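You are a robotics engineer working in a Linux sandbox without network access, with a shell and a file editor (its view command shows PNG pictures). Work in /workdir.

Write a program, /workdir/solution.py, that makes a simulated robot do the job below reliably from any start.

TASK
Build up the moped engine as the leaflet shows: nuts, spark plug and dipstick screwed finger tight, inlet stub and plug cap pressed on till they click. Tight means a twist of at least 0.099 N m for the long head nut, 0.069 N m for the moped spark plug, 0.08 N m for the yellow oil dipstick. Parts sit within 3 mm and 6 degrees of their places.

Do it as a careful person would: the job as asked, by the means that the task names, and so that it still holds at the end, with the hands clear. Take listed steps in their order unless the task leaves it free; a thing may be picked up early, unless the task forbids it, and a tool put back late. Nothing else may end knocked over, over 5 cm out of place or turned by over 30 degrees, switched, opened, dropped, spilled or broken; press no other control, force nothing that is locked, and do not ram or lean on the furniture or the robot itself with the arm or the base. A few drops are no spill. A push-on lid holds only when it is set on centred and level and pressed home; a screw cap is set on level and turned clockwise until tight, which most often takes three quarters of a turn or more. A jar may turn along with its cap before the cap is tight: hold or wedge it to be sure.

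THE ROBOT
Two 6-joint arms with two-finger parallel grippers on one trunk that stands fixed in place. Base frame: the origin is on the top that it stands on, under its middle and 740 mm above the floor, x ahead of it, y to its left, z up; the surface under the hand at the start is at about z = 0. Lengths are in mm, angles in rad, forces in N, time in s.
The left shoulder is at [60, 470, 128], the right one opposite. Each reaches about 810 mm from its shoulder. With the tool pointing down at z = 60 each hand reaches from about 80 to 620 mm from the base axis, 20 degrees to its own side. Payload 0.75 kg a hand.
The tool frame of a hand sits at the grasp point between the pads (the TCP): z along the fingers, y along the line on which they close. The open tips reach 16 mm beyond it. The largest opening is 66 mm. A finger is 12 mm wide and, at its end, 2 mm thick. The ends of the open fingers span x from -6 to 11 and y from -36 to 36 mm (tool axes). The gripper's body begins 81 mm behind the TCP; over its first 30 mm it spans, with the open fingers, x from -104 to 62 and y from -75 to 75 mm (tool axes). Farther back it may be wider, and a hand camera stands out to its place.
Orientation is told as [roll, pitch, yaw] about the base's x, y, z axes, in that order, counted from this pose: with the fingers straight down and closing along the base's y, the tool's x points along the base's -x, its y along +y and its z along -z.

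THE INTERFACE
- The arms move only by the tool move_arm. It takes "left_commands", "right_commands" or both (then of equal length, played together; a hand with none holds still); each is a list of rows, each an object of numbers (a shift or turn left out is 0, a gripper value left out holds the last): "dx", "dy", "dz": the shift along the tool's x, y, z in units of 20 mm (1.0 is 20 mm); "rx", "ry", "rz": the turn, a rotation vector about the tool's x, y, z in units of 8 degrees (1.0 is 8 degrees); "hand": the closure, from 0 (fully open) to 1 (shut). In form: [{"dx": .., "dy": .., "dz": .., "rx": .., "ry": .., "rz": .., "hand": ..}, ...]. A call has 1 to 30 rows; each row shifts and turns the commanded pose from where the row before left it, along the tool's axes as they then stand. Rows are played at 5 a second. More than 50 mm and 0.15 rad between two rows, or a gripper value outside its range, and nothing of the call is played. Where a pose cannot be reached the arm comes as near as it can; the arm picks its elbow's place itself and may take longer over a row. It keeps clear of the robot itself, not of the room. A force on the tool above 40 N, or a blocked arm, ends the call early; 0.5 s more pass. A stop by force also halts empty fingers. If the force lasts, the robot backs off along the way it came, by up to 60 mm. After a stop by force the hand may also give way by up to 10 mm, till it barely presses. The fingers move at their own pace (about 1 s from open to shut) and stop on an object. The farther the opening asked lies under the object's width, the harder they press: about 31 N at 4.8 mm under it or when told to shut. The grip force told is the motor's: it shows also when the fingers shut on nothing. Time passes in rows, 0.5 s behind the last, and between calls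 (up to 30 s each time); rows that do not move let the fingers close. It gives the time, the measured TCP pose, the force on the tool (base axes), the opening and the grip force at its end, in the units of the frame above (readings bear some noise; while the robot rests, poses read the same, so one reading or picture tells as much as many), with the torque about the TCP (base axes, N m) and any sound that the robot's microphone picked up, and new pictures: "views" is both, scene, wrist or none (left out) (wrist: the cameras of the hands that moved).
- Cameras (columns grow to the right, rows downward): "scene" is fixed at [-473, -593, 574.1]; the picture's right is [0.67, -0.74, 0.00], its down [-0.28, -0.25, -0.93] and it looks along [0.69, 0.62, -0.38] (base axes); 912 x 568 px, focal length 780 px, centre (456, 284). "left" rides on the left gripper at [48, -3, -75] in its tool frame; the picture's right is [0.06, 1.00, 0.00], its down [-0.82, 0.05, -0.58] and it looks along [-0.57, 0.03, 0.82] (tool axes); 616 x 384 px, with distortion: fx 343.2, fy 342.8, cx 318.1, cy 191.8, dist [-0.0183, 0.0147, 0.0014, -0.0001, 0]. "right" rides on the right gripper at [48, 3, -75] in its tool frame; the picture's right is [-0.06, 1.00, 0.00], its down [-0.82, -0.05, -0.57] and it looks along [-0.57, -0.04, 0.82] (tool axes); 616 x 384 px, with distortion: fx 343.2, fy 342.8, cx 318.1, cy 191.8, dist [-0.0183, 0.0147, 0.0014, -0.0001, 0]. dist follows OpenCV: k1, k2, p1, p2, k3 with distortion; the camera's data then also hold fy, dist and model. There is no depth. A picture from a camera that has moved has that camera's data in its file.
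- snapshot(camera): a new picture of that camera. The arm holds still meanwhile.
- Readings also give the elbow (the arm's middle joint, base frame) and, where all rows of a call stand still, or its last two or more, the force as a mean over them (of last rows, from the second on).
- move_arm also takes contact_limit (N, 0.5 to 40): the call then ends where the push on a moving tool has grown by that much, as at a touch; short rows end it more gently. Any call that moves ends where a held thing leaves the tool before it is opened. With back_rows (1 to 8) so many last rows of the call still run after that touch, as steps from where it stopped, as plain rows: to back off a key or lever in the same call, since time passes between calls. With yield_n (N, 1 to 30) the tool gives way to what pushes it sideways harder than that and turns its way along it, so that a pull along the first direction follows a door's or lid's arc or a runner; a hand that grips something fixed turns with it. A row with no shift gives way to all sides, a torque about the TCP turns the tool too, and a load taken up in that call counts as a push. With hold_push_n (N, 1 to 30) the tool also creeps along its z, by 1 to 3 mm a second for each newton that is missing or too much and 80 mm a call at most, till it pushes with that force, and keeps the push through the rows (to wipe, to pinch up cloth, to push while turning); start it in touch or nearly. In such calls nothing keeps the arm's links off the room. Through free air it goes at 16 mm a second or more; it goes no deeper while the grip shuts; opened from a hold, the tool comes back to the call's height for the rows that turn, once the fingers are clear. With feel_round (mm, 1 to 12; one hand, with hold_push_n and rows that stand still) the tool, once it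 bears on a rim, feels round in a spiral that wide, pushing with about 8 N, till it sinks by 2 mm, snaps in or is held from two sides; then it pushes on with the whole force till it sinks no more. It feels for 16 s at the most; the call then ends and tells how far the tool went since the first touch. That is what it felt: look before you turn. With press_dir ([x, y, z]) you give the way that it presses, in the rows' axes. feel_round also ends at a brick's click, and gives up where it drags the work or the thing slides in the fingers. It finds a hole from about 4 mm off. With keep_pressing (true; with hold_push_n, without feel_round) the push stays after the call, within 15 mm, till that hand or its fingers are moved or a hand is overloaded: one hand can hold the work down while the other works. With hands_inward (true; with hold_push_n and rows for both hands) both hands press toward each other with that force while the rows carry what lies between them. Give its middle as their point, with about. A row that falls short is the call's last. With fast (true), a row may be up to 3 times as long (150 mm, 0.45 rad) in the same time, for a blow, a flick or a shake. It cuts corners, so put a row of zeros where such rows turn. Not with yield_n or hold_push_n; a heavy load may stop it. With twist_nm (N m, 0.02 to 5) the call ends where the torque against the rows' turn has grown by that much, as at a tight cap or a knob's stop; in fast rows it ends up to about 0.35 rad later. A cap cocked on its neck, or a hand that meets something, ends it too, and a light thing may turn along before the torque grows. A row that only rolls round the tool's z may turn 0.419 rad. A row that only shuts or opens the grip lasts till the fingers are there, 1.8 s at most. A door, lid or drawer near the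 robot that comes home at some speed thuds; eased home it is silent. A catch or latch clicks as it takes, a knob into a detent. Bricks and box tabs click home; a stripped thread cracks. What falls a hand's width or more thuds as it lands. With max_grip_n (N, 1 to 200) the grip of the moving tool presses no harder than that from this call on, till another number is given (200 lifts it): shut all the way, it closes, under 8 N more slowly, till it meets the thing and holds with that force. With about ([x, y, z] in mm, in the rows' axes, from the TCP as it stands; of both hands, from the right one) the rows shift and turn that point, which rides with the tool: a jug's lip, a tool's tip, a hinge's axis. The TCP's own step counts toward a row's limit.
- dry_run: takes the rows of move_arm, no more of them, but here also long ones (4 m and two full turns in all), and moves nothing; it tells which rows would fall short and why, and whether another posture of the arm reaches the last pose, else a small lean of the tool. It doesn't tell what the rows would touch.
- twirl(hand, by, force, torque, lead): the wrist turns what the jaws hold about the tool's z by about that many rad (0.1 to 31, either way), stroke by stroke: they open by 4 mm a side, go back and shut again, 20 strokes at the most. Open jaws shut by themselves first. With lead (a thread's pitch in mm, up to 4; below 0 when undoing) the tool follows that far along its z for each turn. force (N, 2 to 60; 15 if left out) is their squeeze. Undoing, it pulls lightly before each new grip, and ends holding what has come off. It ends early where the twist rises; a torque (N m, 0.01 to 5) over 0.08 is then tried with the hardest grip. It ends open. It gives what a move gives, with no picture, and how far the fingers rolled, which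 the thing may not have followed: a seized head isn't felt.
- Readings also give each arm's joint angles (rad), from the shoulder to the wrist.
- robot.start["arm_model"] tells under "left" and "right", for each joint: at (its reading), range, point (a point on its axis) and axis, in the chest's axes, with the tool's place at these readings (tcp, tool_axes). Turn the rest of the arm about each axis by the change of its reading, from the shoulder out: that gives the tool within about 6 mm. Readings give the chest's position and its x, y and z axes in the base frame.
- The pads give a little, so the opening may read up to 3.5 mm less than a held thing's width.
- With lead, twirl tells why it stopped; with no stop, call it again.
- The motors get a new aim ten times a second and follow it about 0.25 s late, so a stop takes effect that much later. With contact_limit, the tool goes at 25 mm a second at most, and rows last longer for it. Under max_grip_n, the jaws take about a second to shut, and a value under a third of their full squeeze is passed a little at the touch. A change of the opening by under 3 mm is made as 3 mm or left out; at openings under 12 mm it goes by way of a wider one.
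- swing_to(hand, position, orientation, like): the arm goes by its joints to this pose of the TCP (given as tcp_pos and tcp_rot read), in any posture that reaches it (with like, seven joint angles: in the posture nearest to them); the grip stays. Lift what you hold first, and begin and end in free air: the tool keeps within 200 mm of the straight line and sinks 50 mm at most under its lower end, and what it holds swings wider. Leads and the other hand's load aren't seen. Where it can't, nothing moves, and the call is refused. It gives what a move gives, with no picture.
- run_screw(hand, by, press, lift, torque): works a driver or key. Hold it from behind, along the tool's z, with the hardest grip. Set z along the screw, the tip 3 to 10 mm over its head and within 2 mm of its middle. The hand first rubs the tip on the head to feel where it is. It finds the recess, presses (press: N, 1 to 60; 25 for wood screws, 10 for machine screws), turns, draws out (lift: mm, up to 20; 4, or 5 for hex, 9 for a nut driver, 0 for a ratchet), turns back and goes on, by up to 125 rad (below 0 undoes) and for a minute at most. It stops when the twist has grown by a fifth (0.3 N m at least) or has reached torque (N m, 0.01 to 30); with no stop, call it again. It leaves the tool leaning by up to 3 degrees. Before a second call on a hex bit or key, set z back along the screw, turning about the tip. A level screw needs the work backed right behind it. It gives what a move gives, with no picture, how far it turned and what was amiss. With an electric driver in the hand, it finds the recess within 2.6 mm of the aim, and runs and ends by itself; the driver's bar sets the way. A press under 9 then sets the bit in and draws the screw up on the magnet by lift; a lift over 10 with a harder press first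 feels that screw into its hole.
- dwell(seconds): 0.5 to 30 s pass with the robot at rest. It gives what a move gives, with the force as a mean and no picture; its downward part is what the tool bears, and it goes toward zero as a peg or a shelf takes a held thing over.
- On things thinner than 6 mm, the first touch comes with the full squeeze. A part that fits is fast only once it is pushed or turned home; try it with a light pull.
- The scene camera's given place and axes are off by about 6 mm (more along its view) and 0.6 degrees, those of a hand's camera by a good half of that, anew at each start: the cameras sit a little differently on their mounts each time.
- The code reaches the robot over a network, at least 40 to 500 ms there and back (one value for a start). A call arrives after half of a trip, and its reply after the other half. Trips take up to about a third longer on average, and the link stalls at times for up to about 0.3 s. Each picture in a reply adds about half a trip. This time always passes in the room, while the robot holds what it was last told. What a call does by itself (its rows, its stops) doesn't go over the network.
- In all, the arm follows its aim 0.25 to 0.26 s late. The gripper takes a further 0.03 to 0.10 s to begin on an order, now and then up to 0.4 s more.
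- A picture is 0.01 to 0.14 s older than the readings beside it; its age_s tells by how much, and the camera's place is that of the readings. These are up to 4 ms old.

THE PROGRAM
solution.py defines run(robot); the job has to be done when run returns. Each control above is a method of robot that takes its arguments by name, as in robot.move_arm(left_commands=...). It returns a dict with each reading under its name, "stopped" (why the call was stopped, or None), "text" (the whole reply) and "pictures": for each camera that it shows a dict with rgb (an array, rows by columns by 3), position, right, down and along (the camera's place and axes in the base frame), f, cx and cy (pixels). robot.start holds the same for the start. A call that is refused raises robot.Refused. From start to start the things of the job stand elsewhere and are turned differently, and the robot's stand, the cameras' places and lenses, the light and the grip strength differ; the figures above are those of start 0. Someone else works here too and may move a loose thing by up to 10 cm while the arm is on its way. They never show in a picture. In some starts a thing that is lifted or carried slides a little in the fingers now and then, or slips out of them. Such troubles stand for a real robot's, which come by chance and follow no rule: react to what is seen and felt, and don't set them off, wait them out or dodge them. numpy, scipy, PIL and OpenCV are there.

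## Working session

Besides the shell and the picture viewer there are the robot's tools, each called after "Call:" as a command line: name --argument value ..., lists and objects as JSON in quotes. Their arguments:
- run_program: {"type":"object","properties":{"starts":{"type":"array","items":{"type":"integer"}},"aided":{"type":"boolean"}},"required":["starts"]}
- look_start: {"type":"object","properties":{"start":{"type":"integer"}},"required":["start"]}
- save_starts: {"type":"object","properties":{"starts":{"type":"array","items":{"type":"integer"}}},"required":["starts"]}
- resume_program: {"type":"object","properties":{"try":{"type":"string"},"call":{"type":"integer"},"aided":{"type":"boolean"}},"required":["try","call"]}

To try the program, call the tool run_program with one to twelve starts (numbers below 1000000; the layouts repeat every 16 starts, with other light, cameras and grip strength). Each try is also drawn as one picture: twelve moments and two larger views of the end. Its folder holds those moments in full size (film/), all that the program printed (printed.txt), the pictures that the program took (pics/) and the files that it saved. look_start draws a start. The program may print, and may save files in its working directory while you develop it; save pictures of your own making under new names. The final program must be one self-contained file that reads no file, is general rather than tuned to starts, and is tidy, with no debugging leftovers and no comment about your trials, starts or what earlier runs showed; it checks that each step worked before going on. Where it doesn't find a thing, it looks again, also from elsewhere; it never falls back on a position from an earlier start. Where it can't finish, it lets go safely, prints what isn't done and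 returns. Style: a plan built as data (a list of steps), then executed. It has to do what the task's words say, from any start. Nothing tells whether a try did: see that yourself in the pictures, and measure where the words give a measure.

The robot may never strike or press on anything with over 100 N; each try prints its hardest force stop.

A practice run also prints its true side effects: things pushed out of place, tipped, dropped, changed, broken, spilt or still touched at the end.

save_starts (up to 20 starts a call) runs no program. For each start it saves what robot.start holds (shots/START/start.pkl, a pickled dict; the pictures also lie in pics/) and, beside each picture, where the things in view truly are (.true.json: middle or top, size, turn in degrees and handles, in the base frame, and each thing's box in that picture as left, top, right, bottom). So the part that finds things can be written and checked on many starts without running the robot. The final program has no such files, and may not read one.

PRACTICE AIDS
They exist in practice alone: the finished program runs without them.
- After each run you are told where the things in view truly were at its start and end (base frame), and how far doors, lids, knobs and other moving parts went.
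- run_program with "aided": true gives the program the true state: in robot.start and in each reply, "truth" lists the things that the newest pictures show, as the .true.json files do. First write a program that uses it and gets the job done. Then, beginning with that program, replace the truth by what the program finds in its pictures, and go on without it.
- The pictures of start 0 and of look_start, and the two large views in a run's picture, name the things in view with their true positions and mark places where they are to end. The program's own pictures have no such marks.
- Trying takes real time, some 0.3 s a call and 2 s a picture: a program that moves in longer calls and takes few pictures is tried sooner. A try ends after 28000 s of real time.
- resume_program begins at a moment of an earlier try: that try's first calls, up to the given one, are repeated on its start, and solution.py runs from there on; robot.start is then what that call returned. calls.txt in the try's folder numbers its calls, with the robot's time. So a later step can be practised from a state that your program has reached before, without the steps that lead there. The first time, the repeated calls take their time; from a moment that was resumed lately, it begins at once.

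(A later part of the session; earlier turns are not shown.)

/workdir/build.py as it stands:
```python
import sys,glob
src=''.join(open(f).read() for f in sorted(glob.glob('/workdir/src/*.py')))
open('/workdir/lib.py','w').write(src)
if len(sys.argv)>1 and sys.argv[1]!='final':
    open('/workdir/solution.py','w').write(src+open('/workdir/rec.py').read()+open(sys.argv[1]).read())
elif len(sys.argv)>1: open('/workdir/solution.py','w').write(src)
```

```bash
cd /workdir && grep -n "STATE={'drop':False}" solution.py; wc -l solution.py; cat rec.py; cat exp/full.py
```

```text
2523:STATE={'drop':False}
2575 solution.py


# ---- development only
import pickle, time, traceback, os, sys
np.set_printoptions(suppress=True,linewidth=200,precision=2)
class Rec:
    def __init__(s,robot,n=0):
        s.r=robot; s.start=robot.start; s.Refused=robot.Refused; s.last=robot.start; s.n=n; s.f=open('log.txt','w'); s.small=open('log.pkl','wb'); s.truths=[]; s.since=0
    def __getattr__(s,name):
        def f(**kw):
            s.n+=1
            r=getattr(s.r,name)(**kw); s.last=r
            if name!='dry_run': pickle.dump((s.n,name,kw,{k:v for k,v in r.items() if k!='pictures'}),s.small); s.small.flush()
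            if r.get('pictures'): s.truths+=[(s.n,t['name'],t['centre']) for t in r.get('truth') or () if t.get('centre') is not None]
            if name=='dry_run':
                if 'short' in r['text']: print('  # dry',s.n,r['text'][:200],file=s.f,flush=True)
                return r
            if name=='snapshot': print(s.n,name,kw,file=s.f,flush=True); return r
            std=('clock','left_','right_','chest','left joints','right joints')
            extra=[l for l in r['text'].split('\n') if l.strip() and not l.startswith(std)]
            h='left' if 'left_commands' in kw or kw.get('hand')=='left' or kw.get('camera')=='left' else 'right'
            opts={k:v for k,v in kw.items() if not k.endswith('commands') and k not in('position','orientation')}
            print(s.n,r['clock'],name,h,len(kw.get(h+'_commands',())),opts,r[h+'_tcp_pos'],r[h+'_ft_force'],r[h+'_wrist_torque'],r[h+'_gripper_width'],r[h+'_gripper_force'],r['stopped'] or '',*extra,file=s.f,flush=True)
            return r
        return f
REC=None
def note(*a):
    if REC: print('  #',*a,file=REC.f,flush=True)
def shared():
    d={'K'+k.name:k for k in globals().values() if isinstance(k,Kind)}
    for k,h in HOLDS.items():
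        for i,w in enumerate([h.top,*h.waists]): d[f'W{k.name}{i}']=w
    d.update({'S'+k.name:k.shape for k in list(d.values()) if isinstance(k,Kind)})
    d.update({f'P{i}':p for i,p in enumerate(PLAN)})
    d['robot']=REC
    return d
def dump(obj,path):
    ids={id(v):k for k,v in shared().items() if v is not None}
    class P(pickle.Pickler):
        def persistent_id(s,o): return ids.get(id(o))
        def reducer_override(s,o):
            if isinstance(o,type) and o.__module__==Arm.__module__ and o.__name__ in globals(): return eval,("__import__('builtins')._G['%s']"%o.__name__,)
            return NotImplemented
    with open(path,'wb') as f: P(f).dump(obj)
def undump(path):
    import builtins; builtins._G=globals(); d=shared()
    class U(pickle.Unpickler):
        def persistent_load(s,k): return d.get(k)
    return U(open(path,'rb')).load()
def checkpoint(bench,tag):
    os.makedirs('ck',exist_ok=True); dump(bench,f'ck/{REC.n}.pkl'); note('checkpoint',REC.n,tag)
    with open('ck/list.txt','a') as f: print(REC.n,tag,file=f)
def overlay(view,items,centre,half,size=240,text=''):
    uv=view.project(centre); sc=size/2/max(half*view.f/max(view.depth(centre),20),25)
    M=np.array([[sc,0,size/2-sc*uv[0]],[0,sc,size/2-sc*uv[1]]]); im=(255*(cv2.warpAffine(view.rgb,M,(size,size),flags=cv2.INTER_CUBIC)/255.)**.7).astype(np.uint8)
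    for shape,T,screens,col in items:
        for p in Edges(shape,T,view,screens).uv[::2]@M[:,:2].T+M[:,2]: cv2.circle(im,(int(p[0]*16),int(p[1]*16)),6,col,-1,cv2.LINE_AA,4)
    im=im[::-1,::-1].copy(); cv2.putText(im,text,(2,12),0,.42,(0,255,0)); return im
_fit,_find,_busy,_count=fit,find,[0],[0]
def shot(shape,T,views,screens,text,extra=None):
    os.makedirs('dbg',exist_ok=True); _count[0]+=1
    pts=apply(T,shape.points); c=(pts.min(0)+pts.max(0))/2; half=np.ptp(shape.points,axis=0).max()*0.62+6
    ims=[overlay(v,[(shape,T,screens,(255,0,255))],c,half,text=f'{REC.n} {text}' if i==0 else '') for i,v in enumerate(views[-3:])]
    if ims: cv2.imwrite(f'dbg/{REC.n:04d}_{_count[0]:03d}.jpg',np.hstack(ims)[:,:,::-1])
    if extra and os.path.exists('/workdir/KEEP'): dump(extra,f'dbg/{REC.n:04d}_{_count[0]:03d}.pkl')
def fit(shape,T,views,spread,reach=4.0,screens=(),axes=np.eye(3),pivot=None):
    r=_fit(shape,T,views,spread,reach,screens,axes,pivot)
    who=sys._getframe(1).f_code.co_name
    if REC and not _busy[0] and who not in('find_leaflet','<genexpr>','<listcomp>','__init__'):
        p=pose(shape.middle if pivot is None else pivot); d=gap(T@p,r[0]@p)
        note('fit',who,'moved',d[:3].round(1),(d[3:]/DEG).round(1),f'q{r[1]:.2f} n{r[2]:.0f}'); shot(shape,r[0],views,screens,f'{who} {r[1]:.2f}',(shape,T,views,spread,reach,screens,axes,pivot))
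    return r
def find(*a,**k):
    _busy[0]+=1
    try: return _find(*a,**k)
    finally: _busy[0]-=1
if 'refit_held' in globals():
    _refit_held=refit_held
    def refit_held(arm,*a,**k):
        before=arm.held; _busy[0]+=1
        try: q=_refit_held(arm,*a,**k)
        finally: _busy[0]-=1
        p=pose(arm.grip.at); d=gap(before@p,arm.held@p); e=gap(inv(arm.grip.T)@p,arm.held@p); v=arm.view.in_hand()
        note('held moved',d[:3].round(1),(d[3:]/DEG).round(1),'off plan',e[:3].round(1),(e[3:]/DEG).round(1),f'q{q:.2f}'); shot(arm.load.kind.shape,arm.held,[v],(),f'held {q:.2f}',(arm.load.kind.shape,before,[v]))
        return q
    _witness=witness; _differs=differs; _seen=[]
    def differs(arm,held,*a):
        if sys._getframe(1).f_code.co_name=='witness': L=sys._getframe(1).f_locals; _seen.append((held,L['merit'],L['tool'],L['views'],L['screens'],arm.held))
        return _differs(arm,held,*a)
    def witness(b,arm):
        g0=arm.grasped; _busy[0]+=1; _seen.clear()
        try: _witness(b,arm)
        finally: _busy[0]-=1
        if not _seen: note('witness NOTHING'); return
        held,q,tool,got,scr,before=_seen[0]
        p=pose(arm.grip.at); e=gap(inv(arm.grip.T)@p,held@p); d=gap(before@p,held@p)
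        note('witness',[int(norm(v.eye-arm.load.middle)) for v in got],'sees',d[:3].round(1),(d[3:]/DEG).round(1),'off plan',e[:3].round(1),(e[3:]/DEG).round(1),f'q{q:.2f}','ADOPTED'*(arm.grasped is not g0))
        shot(arm.load.kind.shape,tool@held,got,scr,f'witness {q:.2f}',(arm.load.kind.shape,tool@before,got,scr))
def wrapfn(name,after):
    f=globals()[name]
    def g(*a,**k):
        try: r=f(*a,**k)
        except Trouble as e:
            note(name,'TROUBLE',e); raise
        after(r,*a,**k); return r
    globals()[name]=g
def _where(arm,seat): return apply(inv(seat),arm.load.T[:3,3]).round(1)
if 'sits' in globals():
    wrapfn('bring',lambda r,b,step,part: checkpoint(b,'brought '+step.kind.name))
    wrapfn('enter',lambda r,b,arm,step,seat: note('entered',_where(arm,seat)-Z*step.entry))
    def _sat(r,b,step,part):
        seat=part.seat if part.seat is not None else b.engine.T@step.seat
        note('sits',r,apply(inv(seat),part.T[:3,3]).round(1),part.lost)
    wrapfn('sits',_sat)
    _max_fit=[]
    def _done(r,b,step): print(f'{step.kind.name.split()[-1]}@{REC.n}',end=' '); checkpoint(b,'mounted '+step.kind.name)
    wrapfn('carry_out',_done)
    _sightings=Bench.sightings
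    def sightings(b,part,views,radius,ledges=(),*a):
        t=time.time(); r=_sightings(b,part,views,radius,ledges,*a)
        if not REC: return r
        note('sight',part.kind.name,len(views),round(radius),part.middle.round(),'->',[(apply(T,part.kind.shape.middle).round().tolist(),round(angle_between(T[:3,2],Z)/DEG)) for T in r[:3]],f'{time.time()-t:.0f}s',*(['TRUE',truly(part.kind)] if REC.truths else []))
        T=r[0] if r else part.T
        if views: shot(part.kind.shape,T,best_views(apply(T,part.kind.shape.middle),views,())[::-1] or views,screens_of(b.others(part)),f'sight {len(r)}')
        if part.lost and os.path.exists('/workdir/KEEP'): dump((b.things,b.things.index(part),views[-12:],radius,ledges,truly(part.kind)),f'dbg/{REC.n:04d}_search.pkl')
        return r
    Bench.sightings=sightings
    def truly(kind):
        word={CAP:'plug cap',PLUG:'spark plug',HEAD:'cylinder head',BASE_GASKET:'green',HEAD_GASKET:'copper',NUT:'nut'}.get(kind,kind.name.split()[0])
        out=[]
        for n,name,c in reversed(REC.truths):
            if n>=REC.since and word in name and all(norm(np.subtract(c,o))>3 for o in out): out.append([round(x) for x in c])
        return out
    _inspect=Bench.inspect
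    def inspect(b,arm,thing,*a,**k):
        b.last_views=v=_inspect(b,arm,thing,*a,**k); return v
    Bench.inspect=inspect
    wrapfn('sits',lambda r,b,step,part: shot(part.kind.shape,part.T,b.last_views,screens_of(b.others(part)),f'sits {r}'))
    _pick_for=pick_for
    def pick_for(b,part,final,shapes=()):
        t=time.time(); p=_pick_for(b,part,final,shapes)
        note('pick',part.kind.name,part.middle.round(),p and (round(p[0],1),p[1].hand,'z',p[2].waist.z,'d',p[2].depth,'open',p[3],'tilt',round(angle_between((p[4]@p[2].T)[:3,2],-Z)/DEG)),f'{time.time()-t:.1f}s'); return p
    _print=print
    def print(*a,**k):
        if REC and 'file' not in k and a and str(a[0]).startswith('Trouble'): note(*a); a=(f'[{REC.n}]',*a)
        _print(*a,**k)
def begin(robot,make):
    """the bench, fresh or from the checkpoint named in /workdir/RESUME"""
    global REC
    if robot.start['clock']>0.5:
        path=open('/workdir/RESUME').read().strip(); REC=Rec(robot,int(os.path.basename(path)[:-4])); bench=undump(path)
        for t in bench.things:
            for k,v in (('lost',False),('seat',None),('picked',t.T),('fitter',None),('guided',False),('misses',[]),('fast',False)): t.__dict__.setdefault(k,v)
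        for a in bench.arms.values():
            a.read(robot.start); a.__dict__.setdefault('heard',''); a.__dict__.setdefault('span',a.width)
        bench.__dict__.setdefault('random',np.random.default_rng(0))
        for a in bench.arms.values():
            if a.grip: a.grip.upright=a.grip.T[2,2]<-0.99
        return bench,True
    REC=Rec(robot); return make(REC),False

def run(robot):
    b,resumed=begin(robot,Bench)
    try:
        if not resumed:
            b.survey(); checkpoint(b,'survey')
            for step in {step.kind: step for step in reversed(PLAN[1:]) if step.kind.small}.values(): make_room(b,step)
            checkpoint(b,'room')
        done=sum(t.mounted for t in b.things)-1
        for step in PLAN[done:]: carry_out(b,step)
        print('ALL DONE')
    except Trouble as e: print('GAVE UP',e)
    except Exception: traceback.print_exc(file=sys.stdout); return
    for arm in b.arms.values(): succeeds(stand_down,b,arm)
```

```bash
cd /workdir && sed -n '2522,$p' solution.py > exp/drop2.py && cat exp/drop2.py && cp -r src src_bak_ctx16 && python3 build.py final && ls runs | tail -30 && ls runs/048* 2>/dev/null | head
```

```text
STATE={'drop':False}
_rng=np.random.default_rng(int(os.getcwd().split('start')[-1])+int(os.path.basename(os.getcwd())[:3]))
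class Done(Exception): pass
_line_up=line_up
def line_up(bench,arm,step):
    if step.kind not in (WASHER,NUT,PLUG,CAP): return _line_up(bench,arm,step)
    if not STATE['drop']:
        park(bench,arm); raise Done
    bench.retire(arm.other)
    found=best_seat(arm,step,bench.engine,arm.held,min(arm.width+10,WIDEST),bench.space(arm))
    if found is None: park(bench,arm); raise Trouble('no seat')
    hover=found[1]@shift(z=step.entry)@inv(arm.held); space=bench.space(arm)
    for _ in range(200):
        T=shift(*_rng.uniform((-35,-55,16),(45,35,45)))@hover@turn(Z,_rng.uniform(-1.2,1.2))
        if comfort(arm,T)>-2 and space.leeway(arm,T,carried(arm))>8: break
    bench.travel(arm,T)
    part=arm.load; arm.release(); arm.set_fingers(arm.width+10); part.lost=True; STATE['drop']=False; REC.since=REC.n
    note('DROP',part.kind.name,part.middle.round()); _print(f'<{part.kind.name[-3:]}{REC.n}',end=' '); checkpoint(bench,'dropped '+part.kind.name)
    raise Trouble('dropped')
FIXINGS['screw']=lambda *a: True
_sits2=sits
def sits(b,step,part): return step.fixing=='screw' and part.guided and not part.lost or _sits2(b,step,part)
_print2=print
def print(*a,**k):
    if a and (a[0]=='Trouble: dropped.' or 'does not sit' in str(a[0])): note(*a); return
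    _print2(*a,**k)
_drag=drag_out
def drag_out(b,part,*a):
    r=_drag(b,part,*a); _print('DRAG' if r else 'nodrag',end=' '); note('drag',r); return r
def run(robot):
    global ATTEMPTS
    b,resumed=begin(robot,Bench)
    try:
        if not resumed:
            b.survey(); checkpoint(b,'survey')
            for step in {step.kind: step for step in reversed(PLAN[1:]) if step.kind.small}.values(): make_room(b,step)
        done=sum(t.mounted for t in b.things)-1
        for step in PLAN[done:7]: carry_out(b,step)
        ATTEMPTS=6
        for kind in (WASHER,NUT,WASHER,NUT,WASHER,NUT,CAP,PLUG):
            steps=[s for s in PLAN if s.kind is kind and not any(t.kind in(WASHER,NUT) and t.mounted and norm((t.middle-apply(b.engine.T,s.seat[:3,3]))[:2])<12 for t in b.things)]
            step=steps[_rng.integers(len(steps))]; STATE['drop']=True; REC.since=REC.n
            part=choose_part(b,step)
            try: carry_out(b,step)
            except Done: _print('ok>',end=' '); part.seat=None
            except Trouble as e:
                _print(f'\nFAILED {step.kind.name} {REC.n}')
                for arm in b.arms.values(): succeeds(stand_down,b,arm)
                part.mounted=True
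        print('END')
    except Trouble as e: print('GAVE UP',e)
    except Exception: traceback.print_exc(file=sys.stdout); return
    for arm in b.arms.values(): succeeds(stand_down,b,arm)
041_start41
041_start42
041_start44
041_start45
042_start33
042_start36
042_start37
042_start38
042_start40
042_start43
042_start46
042_start47
043_start47
044_start48
044_start49
044_start50
044_start51
044_start52
044_start53
044_start54
044_start63
045_start49
046_start49
047_start49
048_start10
048_start11
048_start12
048_start13
048_start8
048_start9
runs/048_start10:
ck
dbg

runs/048_start11:
ck
dbg

runs/048_start12:
ck
```

```bash
cd /workdir && cat src/10_geom.py src/15_shape.py src/20_view.py
```

```text
from copy import copy
from functools import cached_property, lru_cache
from itertools import islice, product

import cv2
import numpy as np
from scipy.sparse import coo_matrix
from scipy.sparse.csgraph import connected_components
from scipy.spatial import ConvexHull
from scipy.spatial.transform import Rotation

cv2.setNumThreads(1)

# ---------------------------------------------------------------- geometry
# Poses are 4 x 4 matrices; lengths are in mm and angles in rad.

DEG = np.pi / 180
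X, Y, Z = np.eye(3)
norm = np.linalg.norm
inv = np.linalg.inv


def unit(v):
    return np.asarray(v, float) / (norm(v, axis=-1, keepdims=True) + 1e-12)


def exp(w):
    return cv2.Rodrigues(np.asarray(w, float))[0]


def log(R):
    return Rotation.from_matrix(R).as_rotvec()


def pose(p=(0, 0, 0), R=None):
    T = np.eye(4)
    T[:3, 3] = p
    if R is not None:
        T[:3, :3] = R
    return T


def shift(x=0.0, y=0.0, z=0.0):
    return pose((x, y, z))


def turn(axis, angle):
    return pose(R=exp(unit(axis) * angle))


def apply(T, points):
    return np.asarray(points, float) @ T[:3, :3].T + T[:3, 3]


def gap(A, B):
    """Shift and rotation vector, in base axes, that take pose A to pose B."""
    return np.r_[B[:3, 3] - A[:3, 3], log(B[:3, :3] @ A[:3, :3].T)]


def nudge(T, d):
    """The inverse of gap: T shifted by d[:3] and turned about its origin by d[3:]."""
    return pose(T[:3, 3] + d[:3], exp(d[3:]) @ T[:3, :3])


def frame(p, z, x):
    """The pose at p with this z axis and its x axis as near to x as can be."""
    z = unit(z)
    x = unit(x - np.dot(x, z) * z)
    return pose(p, np.c_[x, np.cross(z, x), z])


def heading(angle):
    return np.array([np.cos(angle), np.sin(angle), 0.0])


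def wrap(angle, period=2 * np.pi):
    return (angle + period / 2) % period - period / 2


def yaw_of(T):
    return np.arctan2(T[1, 0], T[0, 0])


def angle_between(a, b):
    return np.arccos(np.clip(np.dot(unit(a), unit(b)), -1, 1))


def skew(v):
    o = np.zeros(len(v))
    return np.stack([o, -v[:, 2], v[:, 1], v[:, 2], o, -v[:, 0], -v[:, 1], v[:, 0], o], 1).reshape(-1, 3, 3)


DOWN = pose(R=np.diag([-1.0, 1.0, -1.0]))


def tool_at(p, yaw=0.0, pitch=0.0):
    """Fingers down; the camera looks toward the heading yaw, and more steeply down with pitch."""
    return pose(p) @ turn(Z, yaw) @ turn(Y, pitch) @ DOWN


# -------------------------------------------------------------- kinematics
# Six joints: waist, shoulder, elbow, forearm roll, wrist pitch, wrist roll.

SIDE = {"left": 1, "right": -1}
SHOULDER = {hand: np.array([60.0, 470.0 * s, 128.0]) for hand, s in SIDE.items()}
UPPER_ARM, FOREARM, HAND = np.array([59.55, 0.0, 300.0]), 300.0, 199.8
JOINT_LOW = np.array([-2.9, -1.6, 0.42, -2.6, 0.35, -2.95])
JOINT_HIGH = np.array([2.9, 1.18, 2.9, 2.6, 2.15, 2.95])
STIFFNESS = np.array([43.0, 265.0, 227.0, 10.4, 37.0, 10.4])


def chain(hand, q):
    """The tool's pose, and each joint's axis and a point on it."""
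    R1 = exp(Z * q[0]) @ exp(Y * q[1])
    R2 = R1 @ exp(Y * q[2])
    R3 = R2 @ exp(Z * q[3])
    R4 = R3 @ exp(Y * q[4]) @ exp(Z * q[5])
    elbow = SHOULDER[hand] + R1 @ UPPER_ARM
    wrist = elbow + R2[:, 2] * FOREARM
    axes = np.array([Z, R1[:, 1], R2[:, 1], R2[:, 2], R3[:, 1], R4[:, 2]])
    points = np.array([SHOULDER[hand], SHOULDER[hand], elbow, elbow, wrist, wrist])
    return pose(wrist + R4[:, 2] * HAND, R4), axes, points


def forward(hand, q):
    return chain(hand, q)[0]


def jacobian(hand, q):
    T, axes, points = chain(hand, q)
    return np.c_[np.cross(axes, T[:3, 3] - points), axes].T


def inverse(hand, T):
    """Joint angles for T with the elbow up and the wrist bent down, or None if it is too far."""
    w = T[:3, 3] - T[:3, 2] * HAND - SHOULDER[hand]
    a, b, d = norm(UPPER_ARM), FOREARM, norm(w)
    if not abs(a - b) + 1 < d < a + b:
        return None
    upper = np.arctan2(np.hypot(w[0], w[1]), w[2]) - np.arccos((a * a + d * d - b * b) / (2 * a * d))
    lean = np.arctan2(UPPER_ARM[0], UPPER_ARM[2])
    q0, q1 = np.arctan2(w[1], w[0]), upper - lean
    q2 = np.pi - np.arccos((a * a + b * b - d * d) / (2 * a * b)) + lean
    W = (exp(Z * q0) @ exp(Y * (q1 + q2))).T @ T[:3, :3]
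    return np.array([q0, q1, q2, np.arctan2(W[1, 2], W[0, 2]), np.arccos(np.clip(W[2, 2], -1, 1)),
                     np.arctan2(W[2, 1], -W[2, 0])])


# ------------------------------------------------------------------ shapes

def circle(r, z, x=0.0, y=0.0, n=32):
    a = np.arange(n) * 2 * np.pi / n
    return np.c_[x + r * np.cos(a), y + r * np.sin(a), np.full(n, float(z))]


def rod(r, low, high, x=0.0, y=0.0, n=32):
    return np.r_[circle(r, low, x, y, n), circle(r, high, x, y, n)]


def oblong(half_x, half_y, z, x=0.0, y=0.0, corner=0.0):
    """The outline of a level rectangle with rounded corners."""
    arc = np.linspace(0, np.pi / 2, 6 if corner else 1)
    return np.array([(x + sx * (half_x - corner) + corner * np.cos(a + k * np.pi / 2),
                      y + sy * (half_y - corner) + corner * np.sin(a + k * np.pi / 2), z)
                     for k, (sx, sy) in enumerate(((1, 1), (-1, 1), (-1, -1), (1, -1))) for a in arc])


def block(half_x, half_y, low, high, x=0.0, y=0.0, corner=0.0):
    return np.r_[oblong(half_x, half_y, low, x, y, corner), oblong(half_x, half_y, high, x, y, corner)]


def skin(solid, spacing):
    """Points all over the surface of a convex solid."""
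    points = []
    for corners in solid[ConvexHull(solid).simplices]:
        a, b, c = np.roll(corners, -norm(np.roll(corners, 1, 0) - np.roll(corners, 2, 0), axis=1).argmin(), 0)
        s, t = (np.linspace(0, 1, int(1.3 * norm(side) / spacing) + 2) for side in (b - a, c - b))
        points.append((a + s[:, None, None] * (b - a + t[:, None] * (c - b))).reshape(-1, 3))
    points = np.concatenate([solid] + points)
    return points[np.unique((points // spacing).astype(int) @ (1, 4096, 4096 ** 2), return_index=True)[1]]


class Shape:
    """Convex solids, given by their corners, and closed lines on them (counter-clockwise from outside).

    bulk are solids that hide things and stand in the way, but whose edges are not looked for.
    """

    def __init__(self, solids, lines=(), bulk=(), spacing=1.0):
        self.solids = [*solids, *bulk]
        self.corners = np.concatenate(self.solids)
        self.middle = (self.corners.min(0) + self.corners.max(0)) / 2
        self.radius = norm(self.corners - self.middle, axis=1).max()
        self.centres = np.array([(solid.min(0) + solid.max(0)) / 2 for solid in self.solids])
        self.radii = np.array([norm(solid - centre, axis=1).max() for solid, centre in zip(self.solids, self.centres)])
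        self.faces, edges = [], [np.zeros((0, 4, 3))]
        for k, points in enumerate(self.solids):
            hull = ConvexHull(points)
            self.faces.append(np.unique(hull.equations.round(5), axis=0))
            for c in range(3 * (k < len(solids))):
                ends, other = points[np.delete(hull.simplices, c, 1)], hull.neighbors[:, c]
                n1, n2 = hull.equations[:, :3], hull.equations[other, :3]
                real = (other > np.arange(len(other))) & ((n1 * n2).sum(1) < 0.9999)
                edges.append(np.stack([ends[:, 0], ends[:, 1], n1, n2], 1)[real])
        for line in lines:
            ahead = np.roll(line, -1, 0)
            normal = np.broadcast_to(unit(np.cross(line, ahead).sum(0)), line.shape)
            edges.append(np.stack([line, ahead, normal, normal], 1))
        a, b, n1, n2 = np.concatenate(edges).transpose(1, 0, 2)
        count = np.ceil(norm(b - a, axis=1) / spacing).astype(int)
        i = np.repeat(np.arange(len(a)), count)
        t = (np.arange(len(i)) - (np.cumsum(count) - count)[i] + 0.5) / count[i]
        self.points, self.along = a[i] + (b - a)[i] * t[:, None], unit(b - a)[i]
        self.length = (norm(b - a, axis=1) / count)[i]
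        self.normals = np.stack([n1, n2], 1)[i]
        bend = (n1 * n2).sum(1)[i]
        self.sharp = (bend < 0.8) | (bend > 0.99999)

    def hides(self, points, eye, margin=-0.25):
        """Which points, in the shape's frame, lie behind or within its solids as seen from eye."""
        hidden = np.zeros(len(points), bool)
        way, offsets = eye - points, eye - self.centres
        squares, along = np.einsum("ni,ni->n", way, way)[:, None], way @ offsets.T
        t = np.clip(along / squares, 0, 1)
        passes = (offsets ** 2).sum(1) + t * (t * squares - 2 * along) < (self.radii + margin + 1) ** 2
        for k in np.flatnonzero(passes.any(0)):
            near, faces = np.flatnonzero(passes[:, k] & ~hidden), self.faces[k]
            outside, rate = faces[:, :3] @ points[near].T + (faces[:, 3:] - margin), faces[:, :3] @ way[near].T
            cross = -outside / np.where(np.abs(rate) < 1e-9, 1e-9, rate)
            enter = np.where(rate <= -1e-9, cross, 0).max(0, initial=0)
            hidden[near] = enter < np.where(rate > -1e-9, cross, 1).min(0, initial=1)
        return hidden

    def outline(self, eye):
        """Indices of the edge points that show from eye."""
        facing = np.einsum("nij,nj->ni", self.normals, eye - self.points) > 0
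        i = np.flatnonzero(facing.any(1) & (self.sharp | ~facing.all(1)))
        return i[~self.hides(self.points[i], eye)]

    def around(self, point, radius):
        """This shape with only the edges near a point."""
        shape, near = copy(self), norm(self.points - point, axis=1) < radius
        for name in ("points", "along", "length", "normals", "sharp"):
            setattr(shape, name, getattr(self, name)[near])
        return shape

    @cached_property
    def cloud(self):
        return np.concatenate([skin(solid, np.clip(np.ptp(solid, axis=0).max() / 60, 1.5, 5)) for solid in self.solids])


# ---------------------------------------------------------------- pictures

@lru_cache(maxsize=64)
def fingers(width):
    """Both fingers' blades and knuckles in the tool frame."""
    blade = [(-2, 0, 16.3), (8.8, 0, 16.3), (-2, 1.5, 16.3), (8.8, 1.5, 16.3),
             (-19, 3.5, -40), (21, 3.5, -40), (-19, 23, -40), (21, 23, -40)]
    knuckle = [(x, y, z) for z, xs, ys in ((-39, (-19, 21), (3.5, 23)), (-48, (-25, 28), (4, 25.5)), (-58, (-27, 30), (4, 27)),
                                           (-76, (-19, 20), (5, 28))) for x in xs for y in ys]
    return [(np.array(part) + (0, width / 2, 0)) * (1, s, 1) for s in (1, -1) for part in (blade, knuckle)]


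@lru_cache(maxsize=64)
def finger_shape(width):
    return Shape([], bulk=fingers(width))


@lru_cache(maxsize=8)
def slopes(view):
    """The picture's Lab gradient: three channels along the rows, three down the columns."""
    lab = cv2.cvtColor(view.rgb.astype(np.float32) / 255, cv2.COLOR_RGB2Lab)
    smooth = cv2.GaussianBlur(lab, (0, 0), 0.6) * np.float32([1, 1.5, 1.5])
    return [cv2.Scharr(smooth, cv2.CV_32F, *d, scale=1 / 32) for d in ((1, 0), (0, 1))]


def sample(image, uv):
    flat = np.asarray(uv, np.float32).reshape(-1, 1, 2)
    pieces = [cv2.remap(image, flat[i:i + 30000], None, cv2.INTER_LINEAR) for i in range(0, len(flat), 30000)]
    return np.concatenate(pieces or [np.zeros(0)]).reshape(uv.shape[:-1] + image.shape[2:])


class View:
    """A picture of a hand's camera, freed of distortion, with the arm's state when it was taken."""

    def __init__(self, arm, picture):
        self.arm, self.q, self.width = arm, arm.q.copy(), round(arm.width * 2) / 2
        self.K = np.array([[picture["f"], 0, picture["cx"]], [0, picture["fy"], picture["cy"]], [0, 0, 1]])
        self.f = picture["f"]
        self.rgb = cv2.undistort(picture["rgb"], self.K, np.asarray(picture["dist"], float))
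        self.size = np.array(self.rgb.shape[1::-1])
        self.place()

    def place(self):
        """Works out where the camera was, and which pixels the fingers leave free."""
        self.tool = self.arm.tool_for(self.q)
        self.T = self.tool @ self.arm.mount
        self.eye = self.T[:3, 3]
        self.load = [(self.arm.load.kind.shape, self.tool @ self.arm.held, 1.5)] if self.arm.load else []
        free = np.zeros(self.rgb.shape[:2], np.uint8)
        free[3:-3, 3:-3] = 1
        for part in fingers(self.width):
            outline = cv2.convexHull(self.project(apply(self.tool, part)).round().astype(np.int32))
            cv2.fillConvexPoly(free, outline, 0)
        self.free = cv2.erode(free, np.ones((7, 7), np.uint8))

    def in_hand(self):
        """This view in the tool's frame, for looking at the load."""
        view = copy(self)
        view.tool, view.T, view.eye, view.load = np.eye(4), self.arm.mount, self.arm.mount[:3, 3], []
        return view

    def project(self, points):
        p = (np.asarray(points, float) - self.eye) @ self.T[:3, :3] @ self.K.T
        return p[..., :2] / np.maximum(p[..., 2:], 5.0)

    def depth(self, points):
        return (np.asarray(points, float) - self.eye) @ self.T[:3, 2]

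    def rays(self, uv):
        uv = np.asarray(uv, float)
        return unit(np.concatenate([uv, np.ones_like(uv[..., :1])], -1) @ inv(self.K).T @ self.T[:3, :3].T)

    def on_level(self, uv, z):
        d = self.rays(uv)
        return self.eye + d * (z - self.eye[2]) / np.minimum(d[..., 2:], -1e-3)

    def shows(self, points, screens=()):
        """Which points are in the picture and hidden neither by the fingers or their load nor by screens.

        A screen is a shape with its pose, and maybe a margin round it.
        """
        uv = self.project(points)
        shown = (uv > 4).all(1) & (uv < self.size - 5).all(1) & (self.depth(points) > 20)
        if not shown.any():
            return shown
        middle = points[shown].mean(0)
        size, sight = norm(points[shown] - middle, axis=1).max(), unit(middle - self.eye)
        for shape, T, margin in [(finger_shape(self.width), self.tool, 0.8), *self.load, *((*s, -0.25)[:3] for s in screens)]:
            offset = apply(T, shape.middle) - self.eye
            if offset @ offset - (offset @ sight) ** 2 < (size + shape.radius) ** 2:
                back = inv(T)
                shown[shown] = ~shape.hides(apply(back, points[shown]), apply(back, self.eye), margin)
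        return shown

    def contrast(self, uv, across):
        """How sharply the colour changes at these pixels in these directions."""
        gx, gy = slopes(self)
        return norm(sample(gx, uv) * across[..., :1] + sample(gy, uv) * across[..., 1:], axis=-1)


# ------------------------------------------------------- fitting to pictures

class Edges:
    """The edge points of a shape at pose T that one view should show."""

    def __init__(self, shape, T, view, screens=()):
        i = shape.outline(apply(inv(T), view.eye))
        i = i[view.shows(apply(T, shape.points[i]), screens)]
        self.view, self.local, self.along, self.length = view, shape.points[i], shape.along[i], shape.length[i]
        self.move(T)

    def move(self, T):
        view = self.view
        self.points = apply(T, self.local)
        self.uv = view.project(self.points)
        run = (view.project(self.points + 0.1 * self.along @ T[:3, :3].T) - self.uv) * 10
        self.pixels = np.minimum(norm(run, axis=1) * self.length, 4.0)
        self.across = unit(run)[:, ::-1] * (1, -1)

    def profile(self, offsets):
        """Contrast at these distances across each point."""
        uv = self.uv[:, None] + self.across[:, None] * offsets[:, None]
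        return self.view.contrast(uv, self.across[:, None])

    def search(self, reach):
        """How far across each point the likeliest true edge lies, and how much to trust that."""
        offsets = np.linspace(-1, 1, 21) * (2 * reach + 1)
        g = self.profile(offsets)
        peak = (g[:, 1:-1] >= g[:, :-2]) & (g[:, 1:-1] > g[:, 2:])
        merit = peak * g[:, 1:-1] ** 2 / (g[:, 1:-1] ** 2 + 2.5) * np.exp(-0.5 * (offsets[1:-1] / (reach + 0.5)) ** 2)
        k, rows = merit.argmax(1) + 1, np.arange(len(g))
        before, top, after = g[rows, k - 1], g[rows, k], g[rows, k + 1]
        fine = np.clip(0.5 * (after - before) / np.maximum(2 * top - before - after, 1e-6), -0.5, 0.5)
        return offsets[k] + fine * (offsets[1] - offsets[0]), merit.any(1) * top ** 2 / (top ** 2 + 2.5)

    def jacobian(self, T):
        """Pixels across each point for each unit of nudge to T."""
        view, z = self.view, self.view.depth(self.points)[:, None]
        tilt = ((self.uv - view.K[:2, 2]) * self.across).sum(1, keepdims=True)
        g = np.c_[self.across * np.diag(view.K)[:2], -tilt] / z @ view.T[:3, :3].T
        return np.c_[g, np.cross(self.points - T[:3, 3], g)]


def fit(shape, T, views, spread, reach=4.0, screens=(), axes=np.eye(3), pivot=None):
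    """The pose near T at which the shape's edges lie on those of the views.

    spread tells how far the pose may differ from T, along and about axes through the shape's point pivot.
    Also gives the share of the edges that was found, and their length in pixels.
    """
    pivot = pose(shape.middle if pivot is None else pivot)
    start, turn_both = T @ pivot, np.kron(np.eye(2), axes)
    prior = turn_both @ np.diag(np.asarray(spread, float) ** -2) @ turn_both.T
    while True:
        seen = [e for e in (Edges(shape, T, view, screens) for view in views) if len(e.uv)]
        for _ in range(3):
            H, b = prior.copy(), -prior @ gap(start, T @ pivot)
            for e in seen:
                d, trust = e.search(reach)
                J = e.jacobian(T @ pivot)
                w = e.pixels * trust / (1 + (d / reach) ** 2) ** 2 / (8 * reach ** 2)
                H += J.T @ (J * w[:, None])
                b += J.T @ (d * w)
            T = nudge(T @ pivot, np.linalg.solve(H, b)) @ inv(pivot)
            for e in seen:
                e.move(T)
        if reach <= 0.8:
            break
        reach = max(0.8, reach / 1.7)
    found = total = 0.0
    for e in seen:
        d, trust = e.search(1.0)
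        found += (e.pixels * trust * np.exp(-0.5 * (d / 0.9) ** 2)).sum()
        total += e.pixels.sum()
    return T, found / (total + 30), total
```

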